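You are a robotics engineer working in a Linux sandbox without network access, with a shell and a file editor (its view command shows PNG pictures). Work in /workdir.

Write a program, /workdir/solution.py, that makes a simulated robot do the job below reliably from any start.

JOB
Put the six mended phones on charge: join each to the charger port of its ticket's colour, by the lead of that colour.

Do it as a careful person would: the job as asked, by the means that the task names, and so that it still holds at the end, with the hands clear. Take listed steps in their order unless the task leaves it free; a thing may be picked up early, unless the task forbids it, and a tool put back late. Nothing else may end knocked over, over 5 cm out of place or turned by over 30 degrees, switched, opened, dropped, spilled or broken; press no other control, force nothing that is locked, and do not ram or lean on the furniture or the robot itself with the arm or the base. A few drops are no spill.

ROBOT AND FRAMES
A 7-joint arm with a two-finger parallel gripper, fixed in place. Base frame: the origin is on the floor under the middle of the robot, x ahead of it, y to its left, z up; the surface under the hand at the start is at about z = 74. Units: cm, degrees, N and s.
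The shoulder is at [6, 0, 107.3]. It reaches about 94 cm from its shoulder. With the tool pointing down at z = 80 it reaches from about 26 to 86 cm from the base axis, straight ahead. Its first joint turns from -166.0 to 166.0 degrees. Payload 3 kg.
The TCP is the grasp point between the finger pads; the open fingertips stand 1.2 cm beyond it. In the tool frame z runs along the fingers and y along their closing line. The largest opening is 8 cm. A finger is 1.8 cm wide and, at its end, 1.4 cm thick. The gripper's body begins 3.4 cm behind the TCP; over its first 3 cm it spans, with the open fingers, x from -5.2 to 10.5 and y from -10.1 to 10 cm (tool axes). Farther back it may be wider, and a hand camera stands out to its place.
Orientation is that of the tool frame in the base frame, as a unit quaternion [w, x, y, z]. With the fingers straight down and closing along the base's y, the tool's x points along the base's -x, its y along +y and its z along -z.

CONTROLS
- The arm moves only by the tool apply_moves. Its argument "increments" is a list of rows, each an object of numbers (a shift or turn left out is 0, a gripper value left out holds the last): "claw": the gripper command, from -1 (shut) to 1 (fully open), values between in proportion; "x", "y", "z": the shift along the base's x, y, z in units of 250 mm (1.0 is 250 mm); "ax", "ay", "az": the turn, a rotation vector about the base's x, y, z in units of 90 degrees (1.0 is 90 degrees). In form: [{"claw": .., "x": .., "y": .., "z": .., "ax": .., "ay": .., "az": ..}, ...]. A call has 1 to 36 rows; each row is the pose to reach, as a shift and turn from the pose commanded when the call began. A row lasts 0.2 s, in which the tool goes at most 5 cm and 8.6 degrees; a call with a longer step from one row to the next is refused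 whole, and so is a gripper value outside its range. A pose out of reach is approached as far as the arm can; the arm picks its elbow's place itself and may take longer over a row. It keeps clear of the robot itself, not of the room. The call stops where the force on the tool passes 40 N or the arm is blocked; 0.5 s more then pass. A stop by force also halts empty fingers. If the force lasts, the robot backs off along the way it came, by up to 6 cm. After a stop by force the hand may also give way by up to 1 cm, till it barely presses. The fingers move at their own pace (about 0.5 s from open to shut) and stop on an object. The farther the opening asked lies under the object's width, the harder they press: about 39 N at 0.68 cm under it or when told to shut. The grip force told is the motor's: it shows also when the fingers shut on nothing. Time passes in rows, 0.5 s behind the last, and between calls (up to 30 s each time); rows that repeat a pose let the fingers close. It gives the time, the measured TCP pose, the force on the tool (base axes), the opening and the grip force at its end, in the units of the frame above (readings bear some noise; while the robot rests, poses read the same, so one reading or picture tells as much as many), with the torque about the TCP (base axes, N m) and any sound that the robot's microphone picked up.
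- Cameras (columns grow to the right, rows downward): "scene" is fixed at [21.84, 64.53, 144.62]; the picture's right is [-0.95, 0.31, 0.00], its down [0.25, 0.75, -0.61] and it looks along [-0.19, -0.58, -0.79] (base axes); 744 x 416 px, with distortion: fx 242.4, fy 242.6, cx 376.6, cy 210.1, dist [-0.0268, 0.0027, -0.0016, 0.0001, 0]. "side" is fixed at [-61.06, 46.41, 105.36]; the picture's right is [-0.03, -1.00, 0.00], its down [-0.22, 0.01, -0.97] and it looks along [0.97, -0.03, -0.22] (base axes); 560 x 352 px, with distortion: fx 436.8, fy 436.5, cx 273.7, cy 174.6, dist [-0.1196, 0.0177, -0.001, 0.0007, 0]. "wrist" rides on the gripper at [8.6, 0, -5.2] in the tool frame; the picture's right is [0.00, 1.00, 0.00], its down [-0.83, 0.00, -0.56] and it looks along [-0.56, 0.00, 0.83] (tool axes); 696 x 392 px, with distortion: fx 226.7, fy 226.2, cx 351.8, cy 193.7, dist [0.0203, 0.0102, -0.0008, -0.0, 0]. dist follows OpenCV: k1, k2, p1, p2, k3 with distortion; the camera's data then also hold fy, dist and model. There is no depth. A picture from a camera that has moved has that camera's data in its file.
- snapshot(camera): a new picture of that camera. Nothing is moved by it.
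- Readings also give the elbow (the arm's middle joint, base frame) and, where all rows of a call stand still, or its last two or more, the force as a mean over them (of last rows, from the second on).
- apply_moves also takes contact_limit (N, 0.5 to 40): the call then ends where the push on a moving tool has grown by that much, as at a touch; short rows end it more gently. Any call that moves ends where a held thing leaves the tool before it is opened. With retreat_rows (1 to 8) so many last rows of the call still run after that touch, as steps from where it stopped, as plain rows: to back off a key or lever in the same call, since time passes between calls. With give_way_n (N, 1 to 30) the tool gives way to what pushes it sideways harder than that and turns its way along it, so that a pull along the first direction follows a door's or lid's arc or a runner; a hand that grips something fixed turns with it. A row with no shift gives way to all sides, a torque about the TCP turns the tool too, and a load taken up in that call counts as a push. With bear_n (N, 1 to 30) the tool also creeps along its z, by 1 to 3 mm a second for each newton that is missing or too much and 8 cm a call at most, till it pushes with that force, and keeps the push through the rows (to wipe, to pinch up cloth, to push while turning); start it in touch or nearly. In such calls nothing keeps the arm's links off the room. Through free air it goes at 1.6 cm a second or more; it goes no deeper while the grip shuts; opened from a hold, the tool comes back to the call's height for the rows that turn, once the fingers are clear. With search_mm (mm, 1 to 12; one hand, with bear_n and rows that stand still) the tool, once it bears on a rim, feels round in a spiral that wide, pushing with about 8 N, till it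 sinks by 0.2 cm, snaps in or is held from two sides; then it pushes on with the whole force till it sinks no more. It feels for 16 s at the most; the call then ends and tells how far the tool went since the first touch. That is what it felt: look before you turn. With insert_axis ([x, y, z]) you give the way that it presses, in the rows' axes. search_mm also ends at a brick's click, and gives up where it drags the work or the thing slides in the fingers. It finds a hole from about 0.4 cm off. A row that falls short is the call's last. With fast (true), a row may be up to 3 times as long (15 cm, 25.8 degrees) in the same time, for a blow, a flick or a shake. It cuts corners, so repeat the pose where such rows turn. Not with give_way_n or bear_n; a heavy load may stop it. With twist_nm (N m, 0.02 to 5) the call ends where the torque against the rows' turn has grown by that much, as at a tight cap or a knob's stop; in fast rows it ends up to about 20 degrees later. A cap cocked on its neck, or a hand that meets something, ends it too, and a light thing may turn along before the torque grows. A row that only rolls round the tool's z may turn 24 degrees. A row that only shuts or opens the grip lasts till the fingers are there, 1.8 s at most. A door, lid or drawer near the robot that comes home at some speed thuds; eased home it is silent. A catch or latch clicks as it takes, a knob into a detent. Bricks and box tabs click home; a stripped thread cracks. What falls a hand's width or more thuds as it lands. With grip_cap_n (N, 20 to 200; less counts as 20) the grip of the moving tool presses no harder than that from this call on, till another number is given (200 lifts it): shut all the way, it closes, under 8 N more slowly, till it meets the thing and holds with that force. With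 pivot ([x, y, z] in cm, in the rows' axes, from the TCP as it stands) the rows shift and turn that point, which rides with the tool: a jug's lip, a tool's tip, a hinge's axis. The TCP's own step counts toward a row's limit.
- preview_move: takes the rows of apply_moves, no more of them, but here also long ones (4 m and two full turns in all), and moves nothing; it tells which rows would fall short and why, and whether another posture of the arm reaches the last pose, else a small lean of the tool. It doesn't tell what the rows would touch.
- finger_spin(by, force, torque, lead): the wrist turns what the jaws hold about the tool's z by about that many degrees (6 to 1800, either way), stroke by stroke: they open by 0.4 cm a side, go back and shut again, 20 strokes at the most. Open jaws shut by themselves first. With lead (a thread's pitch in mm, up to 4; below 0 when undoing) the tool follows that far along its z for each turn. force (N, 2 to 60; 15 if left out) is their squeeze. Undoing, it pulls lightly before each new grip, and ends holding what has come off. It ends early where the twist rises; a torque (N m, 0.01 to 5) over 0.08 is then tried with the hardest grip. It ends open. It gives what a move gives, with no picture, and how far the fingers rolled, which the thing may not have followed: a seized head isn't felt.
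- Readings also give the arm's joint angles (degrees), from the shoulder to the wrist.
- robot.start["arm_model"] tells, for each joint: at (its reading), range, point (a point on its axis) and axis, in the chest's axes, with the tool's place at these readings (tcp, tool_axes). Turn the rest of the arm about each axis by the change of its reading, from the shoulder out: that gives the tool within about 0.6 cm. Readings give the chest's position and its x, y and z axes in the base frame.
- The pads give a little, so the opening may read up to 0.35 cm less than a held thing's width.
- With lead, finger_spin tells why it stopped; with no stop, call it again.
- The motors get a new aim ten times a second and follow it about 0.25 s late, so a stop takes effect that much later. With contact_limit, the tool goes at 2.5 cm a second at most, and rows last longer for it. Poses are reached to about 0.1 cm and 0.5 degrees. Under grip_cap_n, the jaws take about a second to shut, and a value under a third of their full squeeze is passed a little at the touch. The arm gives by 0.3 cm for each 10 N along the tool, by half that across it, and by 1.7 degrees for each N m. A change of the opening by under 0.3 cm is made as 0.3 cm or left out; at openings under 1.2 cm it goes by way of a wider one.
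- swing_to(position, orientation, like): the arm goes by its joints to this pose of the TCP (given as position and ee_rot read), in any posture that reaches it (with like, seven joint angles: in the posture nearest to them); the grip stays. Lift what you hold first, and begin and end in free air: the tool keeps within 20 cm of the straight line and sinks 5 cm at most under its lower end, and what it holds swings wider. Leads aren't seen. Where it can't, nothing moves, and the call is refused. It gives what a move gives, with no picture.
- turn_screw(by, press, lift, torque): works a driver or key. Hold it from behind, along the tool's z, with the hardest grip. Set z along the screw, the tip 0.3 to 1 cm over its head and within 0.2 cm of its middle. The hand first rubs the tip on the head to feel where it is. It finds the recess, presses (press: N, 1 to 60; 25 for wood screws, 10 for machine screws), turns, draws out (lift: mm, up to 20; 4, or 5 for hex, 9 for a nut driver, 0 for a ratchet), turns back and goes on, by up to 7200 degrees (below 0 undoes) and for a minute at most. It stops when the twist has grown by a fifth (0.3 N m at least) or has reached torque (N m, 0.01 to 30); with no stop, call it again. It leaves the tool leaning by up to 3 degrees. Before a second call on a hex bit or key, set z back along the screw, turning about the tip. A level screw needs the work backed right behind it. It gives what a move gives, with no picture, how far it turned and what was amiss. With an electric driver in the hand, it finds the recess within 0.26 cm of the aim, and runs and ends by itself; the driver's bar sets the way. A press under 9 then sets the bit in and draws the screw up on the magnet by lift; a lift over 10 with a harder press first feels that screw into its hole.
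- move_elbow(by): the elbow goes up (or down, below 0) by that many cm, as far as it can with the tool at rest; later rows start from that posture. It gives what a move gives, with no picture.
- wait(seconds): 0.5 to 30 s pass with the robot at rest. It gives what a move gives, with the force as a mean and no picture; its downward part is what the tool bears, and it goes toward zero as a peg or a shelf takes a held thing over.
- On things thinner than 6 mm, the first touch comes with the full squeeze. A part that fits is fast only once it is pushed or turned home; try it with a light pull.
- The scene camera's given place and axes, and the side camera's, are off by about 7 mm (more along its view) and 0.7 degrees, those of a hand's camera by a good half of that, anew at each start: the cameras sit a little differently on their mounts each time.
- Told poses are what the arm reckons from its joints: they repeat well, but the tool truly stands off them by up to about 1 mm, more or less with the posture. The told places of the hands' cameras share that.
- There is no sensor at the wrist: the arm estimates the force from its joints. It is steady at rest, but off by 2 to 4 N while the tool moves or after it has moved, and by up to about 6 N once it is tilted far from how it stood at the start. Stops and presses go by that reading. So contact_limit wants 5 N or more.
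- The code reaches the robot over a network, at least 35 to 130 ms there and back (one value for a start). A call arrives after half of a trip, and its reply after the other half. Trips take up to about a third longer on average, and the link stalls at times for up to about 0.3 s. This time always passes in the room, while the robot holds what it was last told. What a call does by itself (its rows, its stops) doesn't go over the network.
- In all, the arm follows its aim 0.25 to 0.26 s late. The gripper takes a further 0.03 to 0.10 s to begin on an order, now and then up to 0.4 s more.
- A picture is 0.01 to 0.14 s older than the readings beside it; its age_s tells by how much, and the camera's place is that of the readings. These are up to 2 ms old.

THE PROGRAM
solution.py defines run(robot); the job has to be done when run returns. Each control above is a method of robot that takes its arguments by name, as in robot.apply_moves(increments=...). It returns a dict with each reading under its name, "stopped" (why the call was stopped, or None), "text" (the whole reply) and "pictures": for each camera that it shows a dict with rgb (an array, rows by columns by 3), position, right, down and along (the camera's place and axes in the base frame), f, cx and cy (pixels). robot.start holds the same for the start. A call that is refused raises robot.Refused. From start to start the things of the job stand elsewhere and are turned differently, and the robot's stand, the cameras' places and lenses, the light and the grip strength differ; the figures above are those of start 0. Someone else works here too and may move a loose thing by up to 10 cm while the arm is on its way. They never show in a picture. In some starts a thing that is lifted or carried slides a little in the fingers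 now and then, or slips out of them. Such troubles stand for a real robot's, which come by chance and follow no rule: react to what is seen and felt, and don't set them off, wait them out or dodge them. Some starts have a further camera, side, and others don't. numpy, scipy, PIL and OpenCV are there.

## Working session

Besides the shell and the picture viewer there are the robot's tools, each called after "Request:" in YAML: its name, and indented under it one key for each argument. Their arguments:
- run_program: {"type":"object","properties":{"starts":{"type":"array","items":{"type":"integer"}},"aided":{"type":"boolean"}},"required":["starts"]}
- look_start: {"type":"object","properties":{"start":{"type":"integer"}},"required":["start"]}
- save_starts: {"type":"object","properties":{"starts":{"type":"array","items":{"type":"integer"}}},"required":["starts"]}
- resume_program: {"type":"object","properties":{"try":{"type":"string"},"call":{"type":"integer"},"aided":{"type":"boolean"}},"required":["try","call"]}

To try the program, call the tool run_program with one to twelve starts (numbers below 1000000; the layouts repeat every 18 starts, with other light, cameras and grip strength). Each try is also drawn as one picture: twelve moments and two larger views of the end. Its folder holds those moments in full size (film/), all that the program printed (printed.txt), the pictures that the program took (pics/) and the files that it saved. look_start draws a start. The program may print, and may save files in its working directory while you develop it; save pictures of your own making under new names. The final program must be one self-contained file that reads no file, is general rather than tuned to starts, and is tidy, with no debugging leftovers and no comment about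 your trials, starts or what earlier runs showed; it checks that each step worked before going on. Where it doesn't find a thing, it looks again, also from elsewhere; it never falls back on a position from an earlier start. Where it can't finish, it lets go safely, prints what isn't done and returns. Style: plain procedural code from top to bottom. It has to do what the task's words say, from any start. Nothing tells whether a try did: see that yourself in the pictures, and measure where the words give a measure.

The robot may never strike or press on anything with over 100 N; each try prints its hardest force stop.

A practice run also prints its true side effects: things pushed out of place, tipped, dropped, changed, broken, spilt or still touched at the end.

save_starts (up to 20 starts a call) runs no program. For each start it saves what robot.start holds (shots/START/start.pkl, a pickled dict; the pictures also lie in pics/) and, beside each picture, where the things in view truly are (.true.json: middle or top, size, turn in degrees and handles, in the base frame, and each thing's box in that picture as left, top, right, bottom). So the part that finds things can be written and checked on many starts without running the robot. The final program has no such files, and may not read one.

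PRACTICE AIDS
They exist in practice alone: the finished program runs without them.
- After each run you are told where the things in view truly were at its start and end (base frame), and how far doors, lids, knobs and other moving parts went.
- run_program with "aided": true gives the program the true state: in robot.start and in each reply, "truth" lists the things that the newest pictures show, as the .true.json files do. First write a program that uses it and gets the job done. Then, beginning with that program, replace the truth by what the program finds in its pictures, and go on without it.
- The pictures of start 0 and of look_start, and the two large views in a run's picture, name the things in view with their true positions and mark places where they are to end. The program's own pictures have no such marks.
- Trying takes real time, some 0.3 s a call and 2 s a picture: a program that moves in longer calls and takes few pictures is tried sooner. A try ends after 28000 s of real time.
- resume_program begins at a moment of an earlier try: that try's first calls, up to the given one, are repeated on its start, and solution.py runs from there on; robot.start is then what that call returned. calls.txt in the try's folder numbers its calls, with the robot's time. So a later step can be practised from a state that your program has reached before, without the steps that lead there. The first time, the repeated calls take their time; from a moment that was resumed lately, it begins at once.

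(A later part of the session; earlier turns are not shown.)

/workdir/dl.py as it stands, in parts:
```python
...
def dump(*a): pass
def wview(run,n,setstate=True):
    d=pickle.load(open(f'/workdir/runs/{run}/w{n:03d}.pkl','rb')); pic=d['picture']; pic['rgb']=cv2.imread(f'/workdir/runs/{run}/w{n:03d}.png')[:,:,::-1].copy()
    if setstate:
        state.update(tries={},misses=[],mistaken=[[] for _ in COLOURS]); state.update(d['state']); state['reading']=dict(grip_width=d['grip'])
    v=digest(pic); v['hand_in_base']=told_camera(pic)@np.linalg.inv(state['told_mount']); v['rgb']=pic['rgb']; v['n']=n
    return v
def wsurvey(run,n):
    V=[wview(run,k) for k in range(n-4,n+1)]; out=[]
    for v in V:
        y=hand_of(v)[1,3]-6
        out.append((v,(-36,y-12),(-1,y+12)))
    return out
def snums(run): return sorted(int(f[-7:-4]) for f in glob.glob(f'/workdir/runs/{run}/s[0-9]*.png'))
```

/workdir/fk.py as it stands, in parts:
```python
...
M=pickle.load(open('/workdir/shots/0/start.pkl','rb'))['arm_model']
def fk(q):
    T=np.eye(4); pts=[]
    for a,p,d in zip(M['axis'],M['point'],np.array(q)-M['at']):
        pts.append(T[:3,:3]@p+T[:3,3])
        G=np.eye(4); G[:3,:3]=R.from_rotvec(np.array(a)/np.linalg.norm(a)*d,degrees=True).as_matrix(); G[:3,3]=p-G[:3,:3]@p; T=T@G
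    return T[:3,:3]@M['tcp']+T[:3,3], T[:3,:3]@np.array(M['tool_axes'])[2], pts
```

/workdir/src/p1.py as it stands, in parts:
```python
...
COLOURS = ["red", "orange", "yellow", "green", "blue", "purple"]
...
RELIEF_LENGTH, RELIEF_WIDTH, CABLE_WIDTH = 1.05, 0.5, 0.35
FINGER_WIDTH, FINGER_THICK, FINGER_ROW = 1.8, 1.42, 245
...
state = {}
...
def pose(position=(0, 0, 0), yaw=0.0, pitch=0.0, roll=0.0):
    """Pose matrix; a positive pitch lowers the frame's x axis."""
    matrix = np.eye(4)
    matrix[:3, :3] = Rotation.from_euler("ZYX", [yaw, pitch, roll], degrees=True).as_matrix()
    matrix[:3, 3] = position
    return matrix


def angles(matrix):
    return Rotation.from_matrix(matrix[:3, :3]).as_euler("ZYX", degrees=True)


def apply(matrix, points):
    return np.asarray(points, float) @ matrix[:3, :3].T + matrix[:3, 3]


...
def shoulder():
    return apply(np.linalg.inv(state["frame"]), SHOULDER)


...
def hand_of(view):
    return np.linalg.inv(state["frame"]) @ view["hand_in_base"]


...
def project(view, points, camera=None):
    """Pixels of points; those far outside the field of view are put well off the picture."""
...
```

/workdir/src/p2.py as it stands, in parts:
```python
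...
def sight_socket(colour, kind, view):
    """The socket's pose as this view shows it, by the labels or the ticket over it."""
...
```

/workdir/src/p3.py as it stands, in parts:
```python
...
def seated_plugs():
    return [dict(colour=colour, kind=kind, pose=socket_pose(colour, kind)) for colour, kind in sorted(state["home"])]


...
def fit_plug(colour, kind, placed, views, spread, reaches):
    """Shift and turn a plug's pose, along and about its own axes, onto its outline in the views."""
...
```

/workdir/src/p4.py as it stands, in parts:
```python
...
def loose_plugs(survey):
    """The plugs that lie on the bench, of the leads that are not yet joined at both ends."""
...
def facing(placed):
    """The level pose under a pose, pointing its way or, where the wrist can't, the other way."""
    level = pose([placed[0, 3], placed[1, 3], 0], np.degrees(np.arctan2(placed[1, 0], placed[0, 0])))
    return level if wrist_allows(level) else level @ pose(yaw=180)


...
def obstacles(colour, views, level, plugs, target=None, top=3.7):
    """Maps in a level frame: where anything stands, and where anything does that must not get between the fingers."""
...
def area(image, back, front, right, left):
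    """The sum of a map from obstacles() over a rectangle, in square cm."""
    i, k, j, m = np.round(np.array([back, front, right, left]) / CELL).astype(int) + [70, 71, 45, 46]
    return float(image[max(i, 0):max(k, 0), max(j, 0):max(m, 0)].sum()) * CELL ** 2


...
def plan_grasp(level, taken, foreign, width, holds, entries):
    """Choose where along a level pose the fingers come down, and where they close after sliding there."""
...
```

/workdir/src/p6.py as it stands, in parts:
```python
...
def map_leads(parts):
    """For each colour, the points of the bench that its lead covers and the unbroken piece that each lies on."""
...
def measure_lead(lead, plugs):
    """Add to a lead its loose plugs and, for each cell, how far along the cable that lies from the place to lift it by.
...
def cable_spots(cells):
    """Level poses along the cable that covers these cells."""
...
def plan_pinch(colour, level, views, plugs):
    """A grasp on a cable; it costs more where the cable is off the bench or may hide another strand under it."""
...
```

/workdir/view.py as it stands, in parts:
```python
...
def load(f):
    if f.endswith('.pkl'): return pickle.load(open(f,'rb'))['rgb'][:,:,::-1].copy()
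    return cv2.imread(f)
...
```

```bash
cd /workdir && head -c 1500 runs/027_start65/calls.txt; echo; grep -n -B6 -A3 'passed its limit' runs/027_start65/calls.txt | cut -c1-400; awk '$1>735 && $1<775' runs/027_start65/joints.txt; grep -A22 '^12 wide yellow' runs/027_start62/log.txt | cut -c1-420
```

```text
1 1.2 s apply_moves
2 1.3 s snapshot
3 3.8 s apply_moves
4 3.8 s snapshot
5 7.7 s apply_moves
6 7.8 s snapshot
7 10.3 s apply_moves
8 10.4 s snapshot
9 13.9 s apply_moves
10 14.0 s snapshot
11 16.1 s apply_moves
12 16.2 s snapshot
13 19.5 s apply_moves
14 19.6 s snapshot
15 22.6 s apply_moves
16 25.4 s apply_moves
17 25.5 s snapshot
18 28.8 s apply_moves
19 28.9 s snapshot
20 29.5 s preview_move
21 29.6 s preview_move
22 32.6 s apply_moves
23 35.6 s apply_moves
24 35.6 s snapshot
25 35.8 s preview_move
26 37.6 s apply_moves
27 39.4 s swing_to
28 39.5 s snapshot
29 39.7 s preview_move
30 41.5 s apply_moves
31 41.5 s snapshot
32 41.7 s preview_move
33 43.7 s apply_moves
34 43.8 s snapshot
35 43.9 s preview_move
36 45.7 s apply_moves
37 45.8 s snapshot
38 53.6 s preview_move
39 53.7 s preview_move
40 56.5 s apply_moves
41 59.0 s apply_moves
42 59.1 s snapshot
43 62.2 s apply_moves
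44 62.3 s snapshot
45 63.0 s preview_move
46 63.1 s preview_move
47 63.2 s preview_move
48 63.3 s preview_move
49 66.9 s apply_moves
50 69.1 s apply_moves
51 70.9 s apply_moves
52 71.0 s preview_move
53 71.0 s preview_move
54 71.1 s preview_move
55 85.5 s apply_moves
56 87.2 s apply_moves
57 87.3 s preview_move
58 91.9 s apply_moves
59 96.3 s apply_moves
60 96.4 s preview_move
61 98.8 s apply_moves
62 98.8 s preview_move
63 98.9 s preview_move
64 99.0 s preview_move
65 99.1 s preview_move
66 99.2 s preview_move
67 99.2 s preview_move
68 99.3 s preview_move
69 99.4 s preview_move
70 99.5 s preview_move

735.9 95.7 55.0 2.1 51.9 -14.7 81.9 -33.6 -17.0 42.1 19.0 88.0 14.0 -5.0
742.9 82.4 28.3 -6.5 103.2 -1.6 57.7 -5.3 -14.0 16.9 15.1 37.0 9.0 -3.0
746.1 69.5 23.8 -18.4 120.0 10.7 42.7 12.0 -11.2 -8.2 11.1 -13.0 4.0 -2.0
749.0 55.4 35.1 -26.9 112.4 24.9 38.2 27.8 -8.5 -31.2 7.5 -60.0 0.0 0.0
752.2 48.1 34.1 -18.1 111.9 16.1 36.6 -15.2 -7.8 -30.0 7.1 -10.0 0.0 -1.0
755.2 45.7 34.8 -14.4 118.6 20.9 24.1 -18.3 -9.6 -29.8 3.6 -12.0 -5.0 0.0
757.4 43.8 39.3 -12.1 117.0 22.2 21.0 -19.4 -9.6 -29.8 0.2 -12.0 -5.0 0.0
758.8 43.8 39.3 -12.1 117.0 22.3 21.0 -19.4 -9.6 -29.8 0.2 -12.0 -5.0 0.0
760.6 45.0 35.2 -13.8 118.5 20.6 23.7 -18.1 -9.6 -29.8 3.2 -12.0 -5.0 0.0
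12 wide yellow plug of 3 [-8.1 37.4  0.4] [0. 0. 0.] t 858.0 [w105] [w106]
  inspect [-8.15 37.39  0.34] [-4.  1.  1.] [0.91 0.9 ] 0.86 [1.82, 1.3, 1.56, 1.85, 1.82]
  plan {'cost': 0.08, 'hold': -0.2, 'opening': 2.87, 'entry': -0.2, 'gap': 2.87, 'side': 0.0, 'squeeze': 200.0, 'draw_back': -0.0} way 1.0
  grip 1.52 [-8.4  37.25  0.27] [ 0.3 -0.6 -0.1] [w107]
  held [0.25 0.   0.03] [0.  9.6 0. ] -> [0.3  0.   0.04] [0.6 7.7 0.1] [0.82] cov 0.0 1.52
  socket [-0.01  0.02  0.  ] [0.63]
  STOP stopped in row 5: the force on the tool changed by as much as was asked; the commanded pose now lies on the row's line, as far along as the tool got [-2.77  1.62  2.62] [-2.72  1.57  2.38] [-2.4  0.1  1.7]
  push False [-5.4  0.3  6.4] [-0.39  0.    0.06] -0.77:0.89:[3,2,0] -0.62:0.76:[0,-2,11] -0.47:0.75:[5,-1,5] -0.32:0.75:[9,0,4] -0.17:0.62:[11,2,2] -0.02:0.6:[15,4,1] 0.13:0.56:[20,5,0] 0.28:0.55:[21,5,-1] 0.43:0.46:[26,5,-2] 0.58:0.43:[28,4,-2] 0.73:0.39:[32,6,-4] [w108]
  held [0.3  0.   0.04] [0.6 7.7 0.1] -> [0.25 0.01 0.02] [ 0.6 11.  -0.2] [0.76] cov 0.0 1.52
  socket [-0.    0.01 -0.  ] [0.65]
  push False [-1.   0.3  2.2] [-0.29 -0.01  0.02] -0.77:0.84:[3,0,3] -0.62:0.77:[5,0,1] -0.47:0.71:[7,0,1] -0.32:0.64:[11,1,-1] -0.17:0.64:[14,2,-2] -0.02:0.54:[16,2,-2] 0.13:0.5:[20,2,-3] 0.28:0.47:[24,3,-4] 0.43:0.42:[26,3,-4] 0.58:0.34:[31,4,-4] 0.73:0.29:[33,5,-6] [w109]
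  held [0.25 0.01 0.02] [ 0.6 11.  -0.2] -> [ 0.23  0.   -0.  ] [ 0.7 13.2  0.1] [0.76] cov 0.0 1.52
  socket [-0.    0.02 -0.01] [0.63]
  push False [-1.4  0.1  0.8] [-0.21  0.01 -0.  ] -0.77:0.89:[2,-1,1] -0.62:0.82:[5,0,1] -0.47:0.71:[6,0,0] -0.32:0.65:[9,0,-1] -0.17:0.64:[12,1,-2] -0.02:0.53:[13,2,-2] 0.13:0.46:[18,2,-3] 0.28:0.39:[21,2,-4] 0.43:0.36:[24,3,-5] 0.58:0.28:[27,4,-6] 0.73:0.24:[30,4,-7] 0.88:0.21:[32,6,-8]
  put down [-15.2  21.4   0. ] [w110] [w111] [w112] [w113] [w114]
  costs {'b': 0.0, 'y': -70.0}
13 wide yellow plug of 3 [-14.3  20.5   0.4] [-60.   0.   0.] t 997.2 [w115] [w116]
  inspect [-14.43  20.55   0.52] [-62.   8.   2.] [0.93 0.79] 0.84 [1.71, 1.39, 1.67, 1.68, 1.68]
  plan {'cost': 0.0, 'hold': 0.2, 'opening': 2.46, 'entry': 0.2, 'gap': 2.46, 'side': 0.0, 'squeeze': 200.0, 'draw_back': 0.0} way -1.0
  grip 1.52 [-14.44  20.69   0.11] [-0.3  0.9 -0. ]
  put down [-8. 27.  0.] [w117] [w118] [w119] [w120] [w121]
  costs {'b': 0.0, 'y': -60.0}
14 wide yellow plug of 3 [-7.  26.6  0.4] [-40.   0.   0.] t 1042.0 [w122] [w123]
```

```bash
cd /workdir && cat ms.py | head -30; python ms.py 027_start61 0 9 12 18 19 23 26
```

```text
import sys,glob,cv2,numpy as np
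run=sys.argv[1]; fs=sorted(glob.glob(f'runs/{run}/s[0-9]*.png'))
idx=[int(a) for a in sys.argv[2:]] or range(len(fs))
ims=[]
for i in idx:
    im=cv2.imread(fs[i])
    if len(idx)>8: im=cv2.resize(im,None,fx=0.53,fy=0.53,interpolation=cv2.INTER_AREA)
    else: im=cv2.resize(im,None,fx=0.78,fy=0.78,interpolation=cv2.INTER_AREA)
    cv2.putText(im,f'{i} {fs[i][-8:-4]}',(3,14),0,0.5,(255,0,255),1); ims.append(im)
nc=3 if len(idx)>8 else 2
while len(ims)%nc: ims.append(ims[0]*0)
cv2.imwrite('v/a.png',np.vstack([np.hstack(ims[i:i+nc]) for i in range(0,len(ims),nc)]))
```

View /workdir/v/a.png

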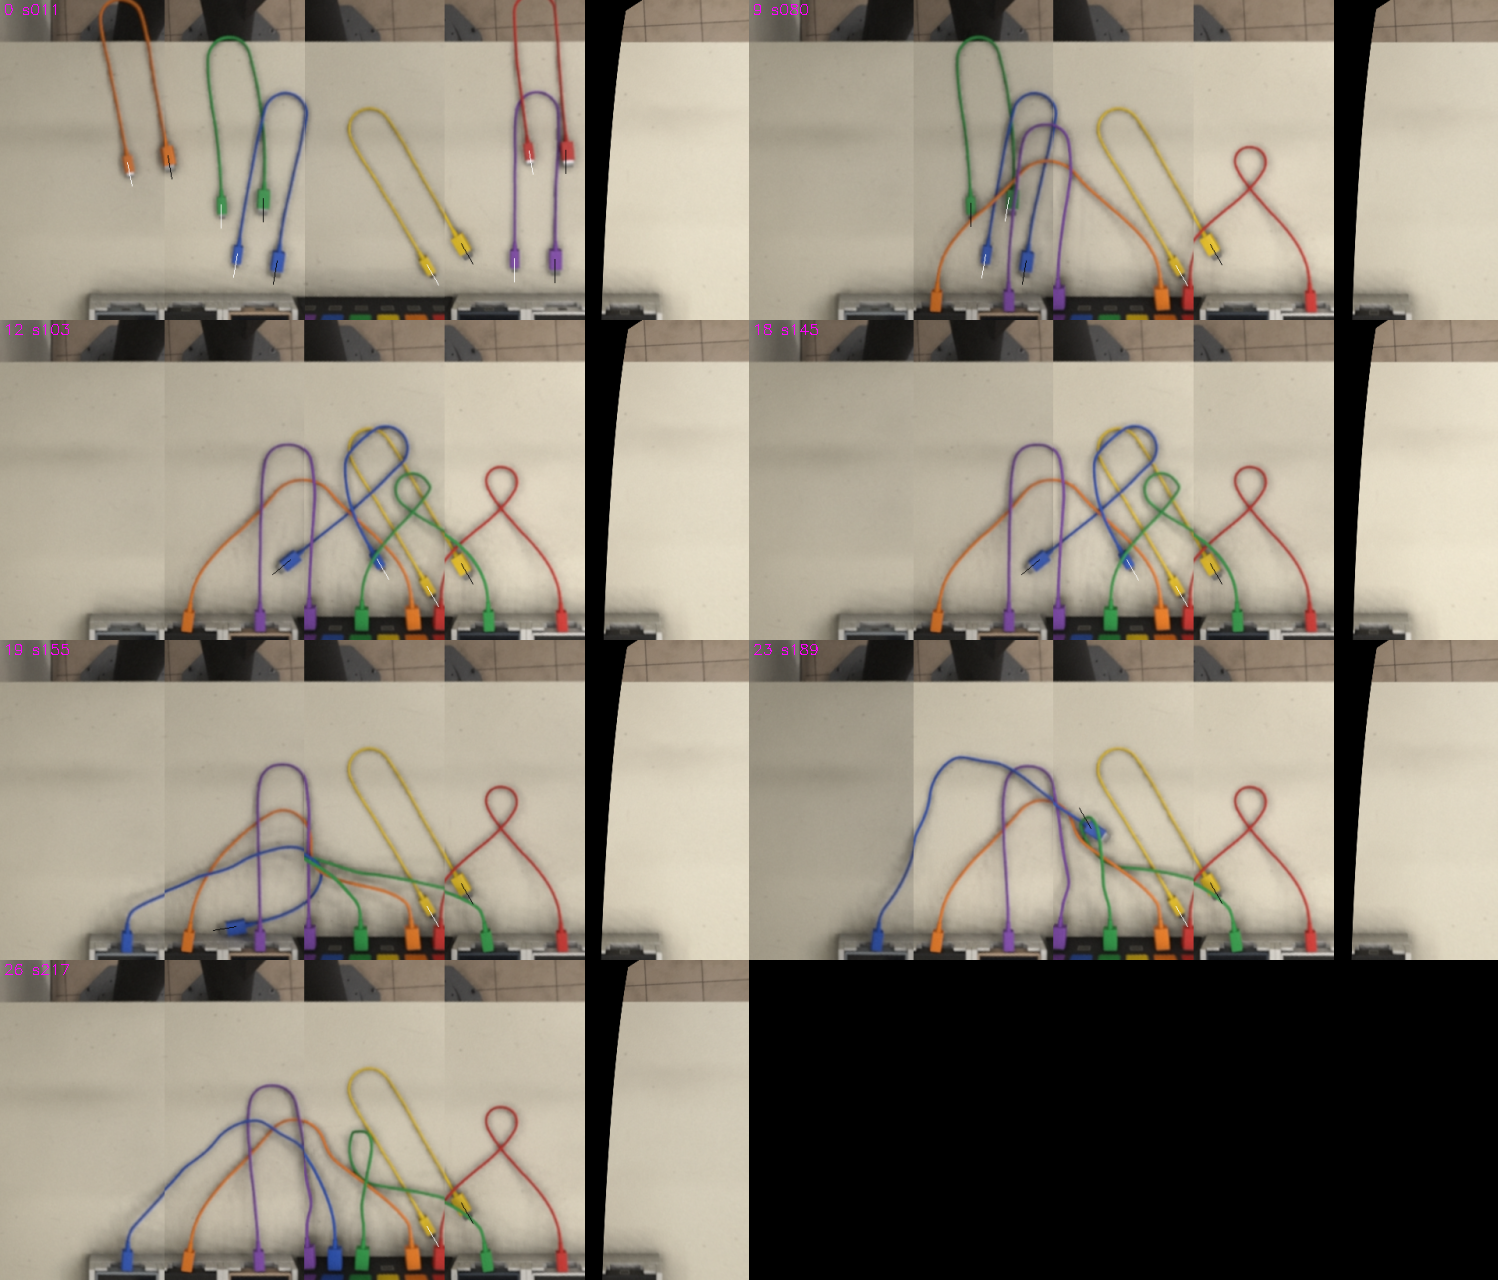

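```bash
cd /workdir && cat fk.py; cat dl.py; ls runs/027_start65 | grep -v -E '^[wso][0-9]'; ls runs/027_start65/film
```

```text
import pickle,numpy as np
from scipy.spatial.transform import Rotation as R
M=pickle.load(open('/workdir/shots/0/start.pkl','rb'))['arm_model']
def fk(q):
    T=np.eye(4); pts=[]
    for a,p,d in zip(M['axis'],M['point'],np.array(q)-M['at']):
        pts.append(T[:3,:3]@p+T[:3,3])
        G=np.eye(4); G[:3,:3]=R.from_rotvec(np.array(a)/np.linalg.norm(a)*d,degrees=True).as_matrix(); G[:3,3]=p-G[:3,:3]@p; T=T@G
    return T[:3,:3]@M['tcp']+T[:3,3], T[:3,:3]@np.array(M['tool_axes'])[2], pts
import json,glob,pickle,sys,time,os
for f in ('p1','p2','p3','p4','p6','p5'): exec(open(f'/workdir/src/{f}.py').read(),globals())
def log(*a): print(*a)
def dump(*a): pass
def wview(run,n,setstate=True):
    d=pickle.load(open(f'/workdir/runs/{run}/w{n:03d}.pkl','rb')); pic=d['picture']; pic['rgb']=cv2.imread(f'/workdir/runs/{run}/w{n:03d}.png')[:,:,::-1].copy()
    if setstate:
        state.update(tries={},misses=[],mistaken=[[] for _ in COLOURS]); state.update(d['state']); state['reading']=dict(grip_width=d['grip'])
    v=digest(pic); v['hand_in_base']=told_camera(pic)@np.linalg.inv(state['told_mount']); v['rgb']=pic['rgb']; v['n']=n
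    return v
def wsurvey(run,n):
    V=[wview(run,k) for k in range(n-4,n+1)]; out=[]
    for v in V:
        y=hand_of(v)[1,3]-6
        out.append((v,(-36,y-12),(-1,y+12)))
    return out
def snums(run): return sorted(int(f[-7:-4]) for f in glob.glob(f'/workdir/runs/{run}/s[0-9]*.png'))
calls.txt
film
film.png
joints.txt
log.txt
pics
printed.txt
solution.py
00_0s.png
01_38s.png
02_92s.png
03_137s.png
04_197s.png
05_285s.png
06_406s.png
07_572s.png
08_785s.png
09_921s.png
10_1086s.png
11_1233s.png
```

```bash
cd /workdir && cat > t_links.py <<'E'
exec(open('dl.py').read())
from fk import fk
v=wview('027_start65',92)
F=np.linalg.inv(state['frame'])
print('shoulder',shoulder().round(1),'wall',state['wall'])
J=np.loadtxt('runs/027_start65/joints.txt')
for r in J[(abs(J[:,0])>748)&(abs(J[:,0])<761)]:
    t,z,pts=fk(r[1:8]); P=apply(F,np.array(pts)+[0,0,107.29])
    print(r[0],'elbow',P[3].round(1),'wrist',P[5].round(1),'j7',P[6].round(1),'tcp',apply(F,t+[0,0,107.29]).round(1))
from fk import M
print(M['range'],M['at'])
E
python t_links.py; grep -n '^[0-9]* 75[0-9]\.' runs/027_start65/calls.txt
```

```text
shoulder [-67.3 -14.2  33.3] wall -45.57916095552795
749.0 elbow [-42.8 -13.6  54.9] wrist [-15.9 -26.4  29.4] j7 [ -8.5 -31.1  18.7] tcp [ -8.5 -31.1   8.7]
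752.2 elbow [-43.  -15.5  55.1] wrist [-15.6 -26.1  28.9] j7 [ -7.7 -29.9  18.2] tcp [ -7.8 -30.    8.2]
755.2 elbow [-42.7 -16.   54.7] wrist [-19.  -25.1  24.7] j7 [-10.5 -29.6  14.7] tcp [ -9.7 -29.7   4.8]
757.4 elbow [-41.1 -16.5  52.6] wrist [-18.9 -25.   21.3] j7 [-10.5 -29.6  11.3] tcp [ -9.7 -29.7   1.4]
758.8 elbow [-41.1 -16.5  52.6] wrist [-18.9 -25.   21.3] j7 [-10.5 -29.6  11.3] tcp [ -9.7 -29.7   1.4]
760.6 elbow [-42.5 -16.2  54.5] wrist [-19.  -25.2  24.4] j7 [-10.5 -29.7  14.4] tcp [ -9.7 -29.8   4.4]
[[-164.0, 164.0], [-99.0, 99.0], [-164.0, 164.0], [6.0, 174.0], [-164.0, 164.0], [-33.0, 179.0], [-209.0, 119.0]] [68.26, -11.94, 17.96, 139.84, 4.67, 51.62, 82.96]
558:558 752.2 s apply_moves
559:559 752.3 s snapshot
560:560 753.3 s preview_move
561:561 753.4 s preview_move
562:562 753.5 s preview_move
563:563 753.5 s preview_move
564:564 753.6 s preview_move
565:565 755.2 s apply_moves
566:566 757.4 s apply_moves
567:567 758.8 s apply_moves
```

```bash
cd /workdir && cat > t_pinch.py <<'E'
exec(open('dl.py').read())
run,ns,colour=sys.argv[1],int(sys.argv[2]),COLOURS.index(sys.argv[3])
S=wsurvey(run,ns); plugs=loose_plugs(S); leads=map_leads(S); lead=leads[colour]; measure_lead(lead,plugs)
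views=[wview(run,ns+1),wview(run,ns+2)]
print('shoulder',shoulder().round(1),'middle',lead['middle'].round(1))
centre=lead['middle']; tree=cKDTree(lead['cells'])
for spot in cable_spots(map_leads([(views[1], centre - 12, centre + 12)])[colour]["cells"]):
    d,n=tree.query(spot[:3,3]); level=facing(spot)
    taken,foreign=obstacles(colour,views,level,plugs,top=1.2)
    plan=plan_grasp(level,taken,foreign,CABLE_WIDTH+0.2,[0.0],[])
    p=plan_pinch(colour,level,views,plugs)
    hidden=min(area(foreign, -2.6, 0.0, -0.7, 0.7), area(foreign, 0.0, 2.6, -0.7, 0.7))
    print(spot[:2,3].round(1),'d %.1f off %.1f grasp %.1f hid %.1f tot %.1f'%(d,lead['off'][n],plan['cost'],60*hidden,p['cost']))
cv2.imwrite('v/a.png',np.hstack([v['rgb'][:,:,::-1] for v in views]))
E
python t_pinch.py 027_start61 103 blue
```

```text
shoulder [-62.2 -24.2  33.3] middle [-24.6   2.    0.2]
[-24.3   1.6] d 0.2 off 2.5 grasp 14.4 hid 0.0 tot 14.4
[-24.3   0.9] d 0.2 off 3.1 grasp 14.4 hid 3.6 tot 18.0
[-24.3   2. ] d 0.2 off 2.1 grasp 11.2 hid 0.0 tot 11.2
[-24.1   0.5] d 0.2 off 3.3 grasp 20.6 hid 15.0 tot 35.6
[-24.1   2.5] d 0.2 off 2.5 grasp 9.2 hid 0.0 tot 9.2
[-24.3   1.3] d 0.2 off 2.8 grasp 14.5 hid 0.6 tot 15.1
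[-23.9   3. ] d 0.2 off 3.0 grasp 8.0 hid 0.0 tot 8.0
[-23.8   0. ] d 0.2 off 4.2 grasp 26.9 hid 14.4 tot 41.3
[-23.7   3.4] d 0.2 off 3.4 grasp 8.4 hid 0.0 tot 8.4
[-23.4  -0.5] d 0.2 off 4.6 grasp 21.2 hid 1.2 tot 22.4
[-23.4   3.7] d 0.2 off 3.7 grasp 9.0 hid 0.0 tot 9.0
[-23.5  -0.3] d 0.2 off 4.6 grasp 23.9 hid 3.0 tot 26.9
[-23.1  -0.8] d 0.2 off 5.3 grasp 21.8 hid 3.6 tot 25.4
[-23.    3.9] d 0.2 off 4.0 grasp 9.6 hid 0.0 tot 9.6
[-23.1   3.8] d 0.2 off 4.0 grasp 9.4 hid 0.0 tot 9.4
[-22.7  -1.2] d 0.2 off 5.7 grasp 18.8 hid 19.2 tot 38.0
[-22.4  -1.6] d 0.2 off 6.1 grasp 16.4 hid 28.2 tot 44.6
[-22.6   4.1] d 0.2 off 4.6 grasp 10.7 hid 0.0 tot 10.7
[-22.4   4.2] d 0.2 off 4.6 grasp 11.1 hid 0.0 tot 11.1
[-22.5  -1.4] d 0.2 off 6.1 grasp 17.4 hid 24.6 tot 42.0
[-22.1  -1.9] d 0.2 off 6.6 grasp 14.4 hid 18.6 tot 33.0
[-22.1   4.3] d 0.2 off 4.9 grasp 10.9 hid 0.0 tot 10.9
[-22.    4.3] d 0.2 off 5.1 grasp 11.5 hid 0.0 tot 11.5
[-21.6  -2.3] d 0.2 off 7.4 grasp 13.5 hid 3.0 tot 16.5
[-21.8  -2.1] d 0.2 off 7.0 grasp 14.1 hid 6.6 tot 20.7
[-21.6   4.4] d 0.2 off 5.3 grasp 12.5 hid 0.0 tot 12.5
[-21.3  -2.6] d 0.2 off 7.8 grasp 13.4 hid 1.8 tot 15.2
[-21.4  -2.4] d 0.2 off 7.6 grasp 12.9 hid 0.6 tot 13.5
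[-20.8  -2.9] d 0.3 off 8.3 grasp 19.6 hid 11.4 tot 31.0
[-20.4  -3.2] d 0.3 off 8.6 grasp 21.8 hid 15.0 tot 36.8
[-20.   -3.4] d 0.2 off 9.3 grasp 19.1 hid 4.8 tot 23.9
[-20.   4.] d 0.2 off 6.9 grasp 28.4 hid 2.4 tot 30.8
[-19.8  -3.4] d 0.2 off 9.6 grasp 18.1 hid 3.0 tot 21.1
[-19.6   3.7] d 0.3 off 7.3 grasp 45.3 hid 16.2 tot 61.5
[-19.6  -3.5] d 0.2 off 9.9 grasp 19.0 hid 0.0 tot 19.0
[-19.7   3.9] d 0.3 off 7.1 grasp 39.9 hid 9.0 tot 48.9
[-19.2  -3.6] d 0.2 off 10.2 grasp 17.6 hid 0.0 tot 17.6
[-19.3   3.5] d 0.2 off 8.0 grasp 54.5 hid 26.4 tot 80.9
[-18.9  -3.6] d 0.2 off 10.5 grasp 15.5 hid 0.0 tot 15.5
[-18.6  -3.6] d 0.2 off 10.8 grasp 13.9 hid 0.0 tot 13.9
[-18.3  -3.6] d 0.2 off 11.1 grasp 11.8 hid 0.0 tot 11.8
[-18.   -3.6] d 0.2 off 11.4 grasp 10.5 hid 0.0 tot 10.5
[-17.7  -3.6] d 0.2 off 11.7 grasp 10.8 hid 0.0 tot 10.8
[-17.4  -3.6] d 0.2 off 12.0 grasp 10.7 hid 0.0 tot 10.7
[-17.   -3.6] d 0.2 off 12.3 grasp 11.7 hid 0.0 tot 11.7
[-16.7  -3.5] d 0.2 off 12.6 grasp 13.1 hid 0.0 tot 13.1
[-16.4  -3.5] d 0.2 off 12.9 grasp 14.6 hid 0.0 tot 14.6
[-16.1  -3.5] d 0.2 off 13.2 grasp 15.3 hid 0.0 tot 15.3
[-15.7  -0.2] d 0.3 off 12.9 grasp 25.4 hid 9.6 tot 43.0
[-15.7  -3.4] d 0.2 off 13.8 grasp 18.1 hid 0.0 tot 20.4
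[-15.4  -3.3] d 0.2 off 14.1 grasp 22.5 hid 0.0 tot 27.1
[-15.4  -0.6] d 0.2 off 13.5 grasp 24.8 hid 0.0 tot 32.8
[-14.9  -3.3] d 0.2 off 14.4 grasp 28.4 hid 0.0 tot 35.2
```

View /workdir/v/a.png

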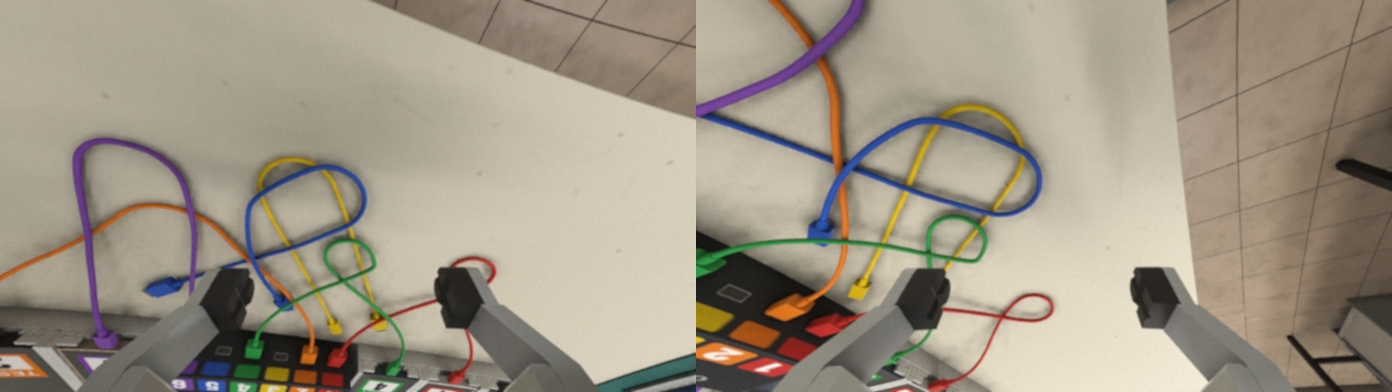

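```bash
cd /workdir && cat > t_seat.py <<'E'
exec(open('dl.py').read())
import re
def log(*a): pass
run=sys.argv[1]
for n in map(int,sys.argv[2:]):
    v=wview(run,n); out=[]
    for p in seated_plugs():
        px=project(v,p['pose'][:3,3])
        if not(20<px[0]<676 and 10<px[1]<FINGER_ROW): continue
        s=sight_socket(p['colour'],p['kind'],v)
        fits=[fit_plug(p['colour'],p['kind'],s@pose([-d,0,0]),[v],[0.3,0.1,0.03,4,2,2],[5,3,2,2]) for d in (0,0.4)]
        f,sup=max(fits,key=lambda it:it[1][0])
        out.append('%s%s %.2f(%.1f)'%(p['kind'][0].upper(),COLOURS[p['colour']][0],(f-s)[0,3],sup[0]))
    print(n,hand_of(v)[:3,3].round(),' '.join(out))
E
grep -A14 '^14 wide yellow' runs/027_start62/log.txt | cut -c1-330; python t_seat.py 027_start62 107 108 109 110 111 112 113 114 123 124 125 126 127 128 129 130; python t_seat.py 027_start62 $(ls runs/027_start62/w*.png | tail -5 | sed -E 's/.*w0*([0-9]+).png/\1/')
```

```text
14 wide yellow plug of 3 [-7.  26.6  0.4] [-40.   0.   0.] t 1042.0 [w122] [w123]
  inspect [-7.18 26.51  0.61] [-36.  12.   1.] [0.89 0.86] 0.79 [1.75, 0.89, 1.54, 1.69, 1.75]
  plan {'cost': 0.0, 'hold': -0.2, 'opening': 2.43, 'entry': -0.2, 'gap': 2.43, 'side': 0.0, 'squeeze': 200.0, 'draw_back': -0.0} way 1.0
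  grip 1.52 [-7.33 26.66  0.13] [-1.  -0.7  0.1] [w124]
  held [0.24 0.   0.47] [ 0.  15.4  0. ] -> [0.23 0.   0.48] [ 1.1 15.2 -0.5] [0.67] cov 0.0 1.52
  socket [ 0.01  0.01 -0.  ] [0.58]
  push False [-1.8 -0.9  2.1] [-0.87  0.08  0.23] -0.77:1.1:[10,3,-4] -0.62:0.96:[12,2,-4] -0.47:0.87:[13,2,-5] -0.32:0.87:[19,3,-8] -0.17:0.87:[23,4,-9] [w125]
  held [0.23 0.   0.48] [ 1.1 15.2 -0.5] -> [0.21 0.01 0.5 ] [ 1.6 15.1 -0.4] [0.68] cov 0.0 1.52
  socket [0.03 0.01 0.01] [0.58]
  STOP stopped in row 4: the force on the tool changed by as much as was asked; the commanded pose now lies on the row's line, as far along as the tool got [-2.51  1.59  2.25] [-2.45  1.55  1.92] [-3.   0.6  1.3]
  landed 0.0 0.0 [-0.06  0.04  0.33]
  STOP stopped in row 6: the force on the tool changed by as much as was asked; the commanded pose now lies on the row's line, as far along as the tool got [-3.48  0.94  1.89] [-3.55  0.7   1.92] [-1.5  3.  -2.2]
  push True [-0.9 -0.2 -1.6] [-0.12  0.06 -0.05] -0.77:0.82:[5,-2,1] -0.62:0.74:[6,-1,0] -0.47:0.68:[9,-1,-1] -0.32:0.55:[10,0,-1] -0.17:0.5:[13,1,-2] -0.02:0.34:[12,0,-2] 0.13:0.12:[11,1,0] [w126] [w127] [w128] [w129] [w130]
  costs {'b': 0.0}
15 LAY blue -32.0 0.1 t 1135.2 [w131] [w132]
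107 [-5.  2.  4.] 
108 [-5.  2.  4.] 
109 [-5.  2.  4.] 
110 [-17.  42.  19.] Sy 0.01(0.9)
111 [-17.  24.  19.] Sr -0.03(0.9) Wr -0.01(0.9) Sg 0.07(0.9)
112 [-17.   6.  19.] Wr -0.03(0.9) Wo -0.26(0.9) Wg -0.03(0.9) Wp -0.05(0.9)
113 [-17. -12.  19.] So -0.04(0.9) Sp 0.01(1.0) Wp -0.05(0.9)
114 [-17. -30.  19.] So -0.06(0.9)
123 [-6. 26.  7.] Sy -0.06(0.8)
124 [-5.  2.  3.] 
125 [-5.  2.  3.] 
126 [-17. -30.  19.] So -0.13(0.9)
127 [-17. -12.  19.] So -0.02(0.9) Sp -0.00(1.0) Wp -0.04(0.9)
128 [-17.   6.  19.] Wr -0.02(0.9) Wo -0.34(0.9) Wy -0.07(0.9) Wg -0.02(0.9) Wp -0.07(0.9)
129 [-17.  24.  19.] Sr -0.03(0.9) Wr -0.02(0.9) Sg 0.05(0.9)
130 [-17.  42.  19.] Sy -0.00(0.8)
149 [-17. -30.  19.] So -0.07(0.8) Sb 0.07(1.0)
150 [-17. -12.  19.] So -0.03(0.9) Sp 0.00(1.0) Wp -0.07(0.9)
151 [-17.   6.  19.] Wr -0.03(1.0) Wo -0.36(0.9) Wy -0.08(0.9) Wg -0.04(0.9) Wb -0.04(0.9) Wp -0.09(0.9)
152 [-17.  24.  19.] Sr -0.06(1.0) Wr -0.02(0.9) Sg 0.07(0.9)
153 [-17.  42.  19.] Sy -0.01(0.9)
```

```bash
cd /workdir && cat > t_seat2.py <<'E'
exec(open('dl.py').read())
def log(*a): pass
def depth(p,survey):
    v=min((it[0] for it in survey),key=lambda v:abs(hand_of(v)[1,3]-1.0-p['pose'][1,3]))
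    s=sight_socket(p['colour'],p['kind'],v)
    fits=[fit_plug(p['colour'],p['kind'],s@pose([-d,0,0]),[v],[0.3,0.1,0.03,4,2,2],[5,3,2,2]) for d in (0,0.5)]
    f,sup=max(fits,key=lambda it:it[1][0])
    return (f-s)[0,3],sup[0]
allv=[]
for run in sys.argv[1:]:
    odd=[]
    for n in snums(run)[2::1]:
        S=wsurvey(run,n)
        for p in seated_plugs():
            d,s=depth(p,S); allv.append((d,s,p['kind']=='wide'))
            if d<-0.15 or s<0.55: odd.append('%d:%s%s %.2f(%.1f)'%(n,p['kind'][0].upper(),COLOURS[p['colour']][0],d,s))
    print(run,' '.join(odd))
a=np.array(allv)
for k in (0,1): print(k,len(a[a[:,2]==k]),np.percentile(a[a[:,2]==k,0],[0,1,5,50,95,99,100]).round(2),np.percentile(a[a[:,2]==k,1],[0,1,5,50]).round(2))
E
time python t_seat2.py $(cd runs; ls -d 023_* 025_* 026_* 027_*)
```

```text
023_start20 
023_start23 151:Wo -0.15(0.9) 173:Wo -0.15(0.9)
023_start27 
023_start30 
025_start24 121:Wp -0.15(1.0) 128:Wp -0.17(1.0)
025_start41 
025_start45 
025_start48 65:Wr -0.17(0.9) 73:Wr -0.17(0.9) 96:Wr -0.17(0.9) 141:Wr -0.16(0.9)
026_start55 
026_start58 
026_start63 65:Wr -0.15(1.0) 72:Wr -0.15(1.0) 88:Wr -0.16(0.9) 96:Wr -0.17(0.9) 103:Wr -0.17(0.9) 111:Wr -0.15(0.9) 111:Wp -0.16(0.9) 119:Wr -0.17(0.9) 126:Wr -0.18(0.9) 135:Wp -0.17(1.0) 143:Wr -0.16(0.9) 151:Wr -0.17(0.9) 158:Wr -0.17(0.9) 166:Wr -0.17(0.9) 174:Wr -0.17(0.9) 174:Wg -0.21(0.9)
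027_start61 124:Wp -0.17(0.9) 155:Wp -0.16(0.9) 164:Wp -0.18(1.0) 173:Wp -0.24(0.9) 182:Wp -0.24(0.9) 189:Wp -0.22(0.9) 200:Wp -0.17(0.9) 209:Wp -0.19(0.9) 217:Wp -0.19(1.0) 224:Wp -0.21(1.0) 232:Wp -0.19(1.0) 240:Wp -0.19(1.0)
027_start62 42:So -0.17(0.9) 50:So -0.18(0.9) 58:So -0.16(0.9) 66:So -0.17(0.9) 104:So -0.15(0.9) 114:Wo -0.26(0.9) 121:So -0.17(0.9) 121:Wo -0.26(0.9) 130:Wo -0.34(0.9) 137:Wo -0.35(0.9) 145:Wo -0.34(0.9) 153:Wo -0.36(0.9)
027_start64 76:Wr -0.15(0.9) 130:Wr -0.16(0.9) 145:Wg -0.18(0.9) 153:Wg -0.16(0.9) 161:Wr -0.17(0.9) 161:Wg -0.18(0.9)
027_start65 152:Wo -0.15(0.9)
027_start67 141:Sr -0.04(0.5)
027_start68 
0 1050 [-0.18 -0.12 -0.09 -0.    0.08  0.1   0.13] [0.52 0.68 0.8  0.95]
1 1067 [-0.36 -0.2  -0.15 -0.06 -0.01  0.    0.01] [0.86 0.88 0.89 0.92]
real	2m35.632s
user	2m32.137s
sys	0m2.540s
```

```bash
cd /workdir && cat > t_seat3.py <<'E'
exec(open('dl.py').read())
def log(*a): pass
def depth(p,survey):
    v=min((it[0] for it in survey),key=lambda v:abs(hand_of(v)[1,3]-1.0-p['pose'][1,3]))
    s=sight_socket(p['colour'],p['kind'],v)
    fits=[fit_plug(p['colour'],p['kind'],s@pose([-d,0,0]),[v],[0.3,0.1,0.03,4,2,2],[5,3,2,2]) for d in (0,0.5)]
    f,sup=max(fits,key=lambda it:it[1][0])
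    return (f-s)[0,3],sup[0],(f-p['pose'])[0,3],*(f-s)[1:3,3],*angles(f)
out={}
for run in sys.argv[2:]:
    for n in snums(run):
        S=wsurvey(run,n)
        for p in seated_plugs(): out.setdefault((run,p['kind'][0]+COLOURS[p['colour']][0]),[]).append((n,*depth(p,S)))
pickle.dump(out,open(sys.argv[1],'wb'))
E
(python t_seat3.py v/s1.pkl $(cd runs; ls -d 025_* 026_*) & python t_seat3.py v/s2.pkl $(cd runs; ls -d 027_*); wait); python - <<'E'
import pickle,numpy as np
d={**pickle.load(open('/workdir/v/s1.pkl','rb')),**pickle.load(open('/workdir/v/s2.pkl','rb'))}
for col in (1,3):
    r=np.concatenate([np.array(v)[1:,col]-v[0][col] for v in d.values() if len(v)>1]); print(col,np.percentile(r,[0,1,2,5,50,95,99,100]).round(2))
    f=np.array([v[0][col] for k,v in d.items() if k[1][0]=='w']); print(' first wide',np.percentile(f,[0,5,50,95,100]).round(2))
    f=np.array([v[0][col] for k,v in d.items() if k[1][0]=='s']); print(' first slim',np.percentile(f,[0,5,50,95,100]).round(2))
for k,v in d.items():
    v=np.array(v)
    if (v[:,1]-v[0,1]).min()<-0.1: print(k,' '.join('%.0f'%(100*x) for x in v[:,1]),'|',' '.join('%.0f'%(x) for x in v[:,7]))
E
```

```text
1 [-0.3  -0.11 -0.08 -0.05 -0.    0.06  0.1   0.12]
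 first wide [-0.16 -0.13 -0.04 -0.01  0.01]
 first slim [-0.12 -0.08 -0.01  0.09  0.13]
3 [-0.29 -0.14 -0.09 -0.06 -0.    0.07  0.11  0.14]
 first wide [-0.16 -0.12 -0.04  0.05  0.08]
 first slim [-0.07 -0.04  0.04  0.16  0.19]
('025_start24', 'so') 8 -7 8 7 -4 7 7 8 7 6 | -0 -0 -0 -0 -0 -0 -0 -0 -0 -0
('025_start45', 'sb') 12 9 9 7 5 5 -6 | 0 -0 0 0 0 0 0
('025_start45', 'so') 9 11 -3 | -0 -0 -0
('026_start63', 'wg') -11 -13 -13 -13 -11 -14 -15 -13 -12 -13 -13 -13 -14 -13 -13 -21 | 0 0 -0 0 0 -0 -0 0 0 0 0 0 -0 -0 0 -0
('027_start61', 'wp') -13 -13 -12 -11 -12 -13 -12 -17 -12 -12 -12 -16 -18 -24 -24 -22 -17 -19 -19 -21 -19 -19 | 0 -0 -0 0 -0 -0 0 -0 -0 -0 -0 -0 -0 0 0 0 -0 -0 -0 -0 -0 -0
('027_start62', 'wo') -5 -8 -7 -7 -10 -7 -6 -6 -8 -7 -6 -8 -26 -26 -34 -35 -34 -36 | 0 -0 -0 -0 -0 -0 -0 -0 -0 -0 -0 -0 -0 -0 0 -0 0 0
('027_start62', 'so') -7 -10 -17 -18 -16 -17 -7 -5 -7 -15 -15 -6 -17 -14 -5 -7 -7 | -0 -0 -0 0 0 0 0 0 0 0 0 0 0 0 0 0 0
('027_start64', 'so') 8 7 6 -4 8 6 7 6 5 5 | 0 0 -0 -0 0 0 0 0 0 0
('027_start65', 'wg') -1 -1 -1 -2 -2 -3 -1 -2 -5 -5 -4 -3 -4 -5 -4 -13 | 0 0 0 0 -0 -0 0 0 -0 -0 0 0 0 -0 0 0
('027_start68', 'so') 6 4 -4 6 -3 6 -3 4 -6 7 | -0 -0 -0 -0 -0 -0 -0 -0 -0 0
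```

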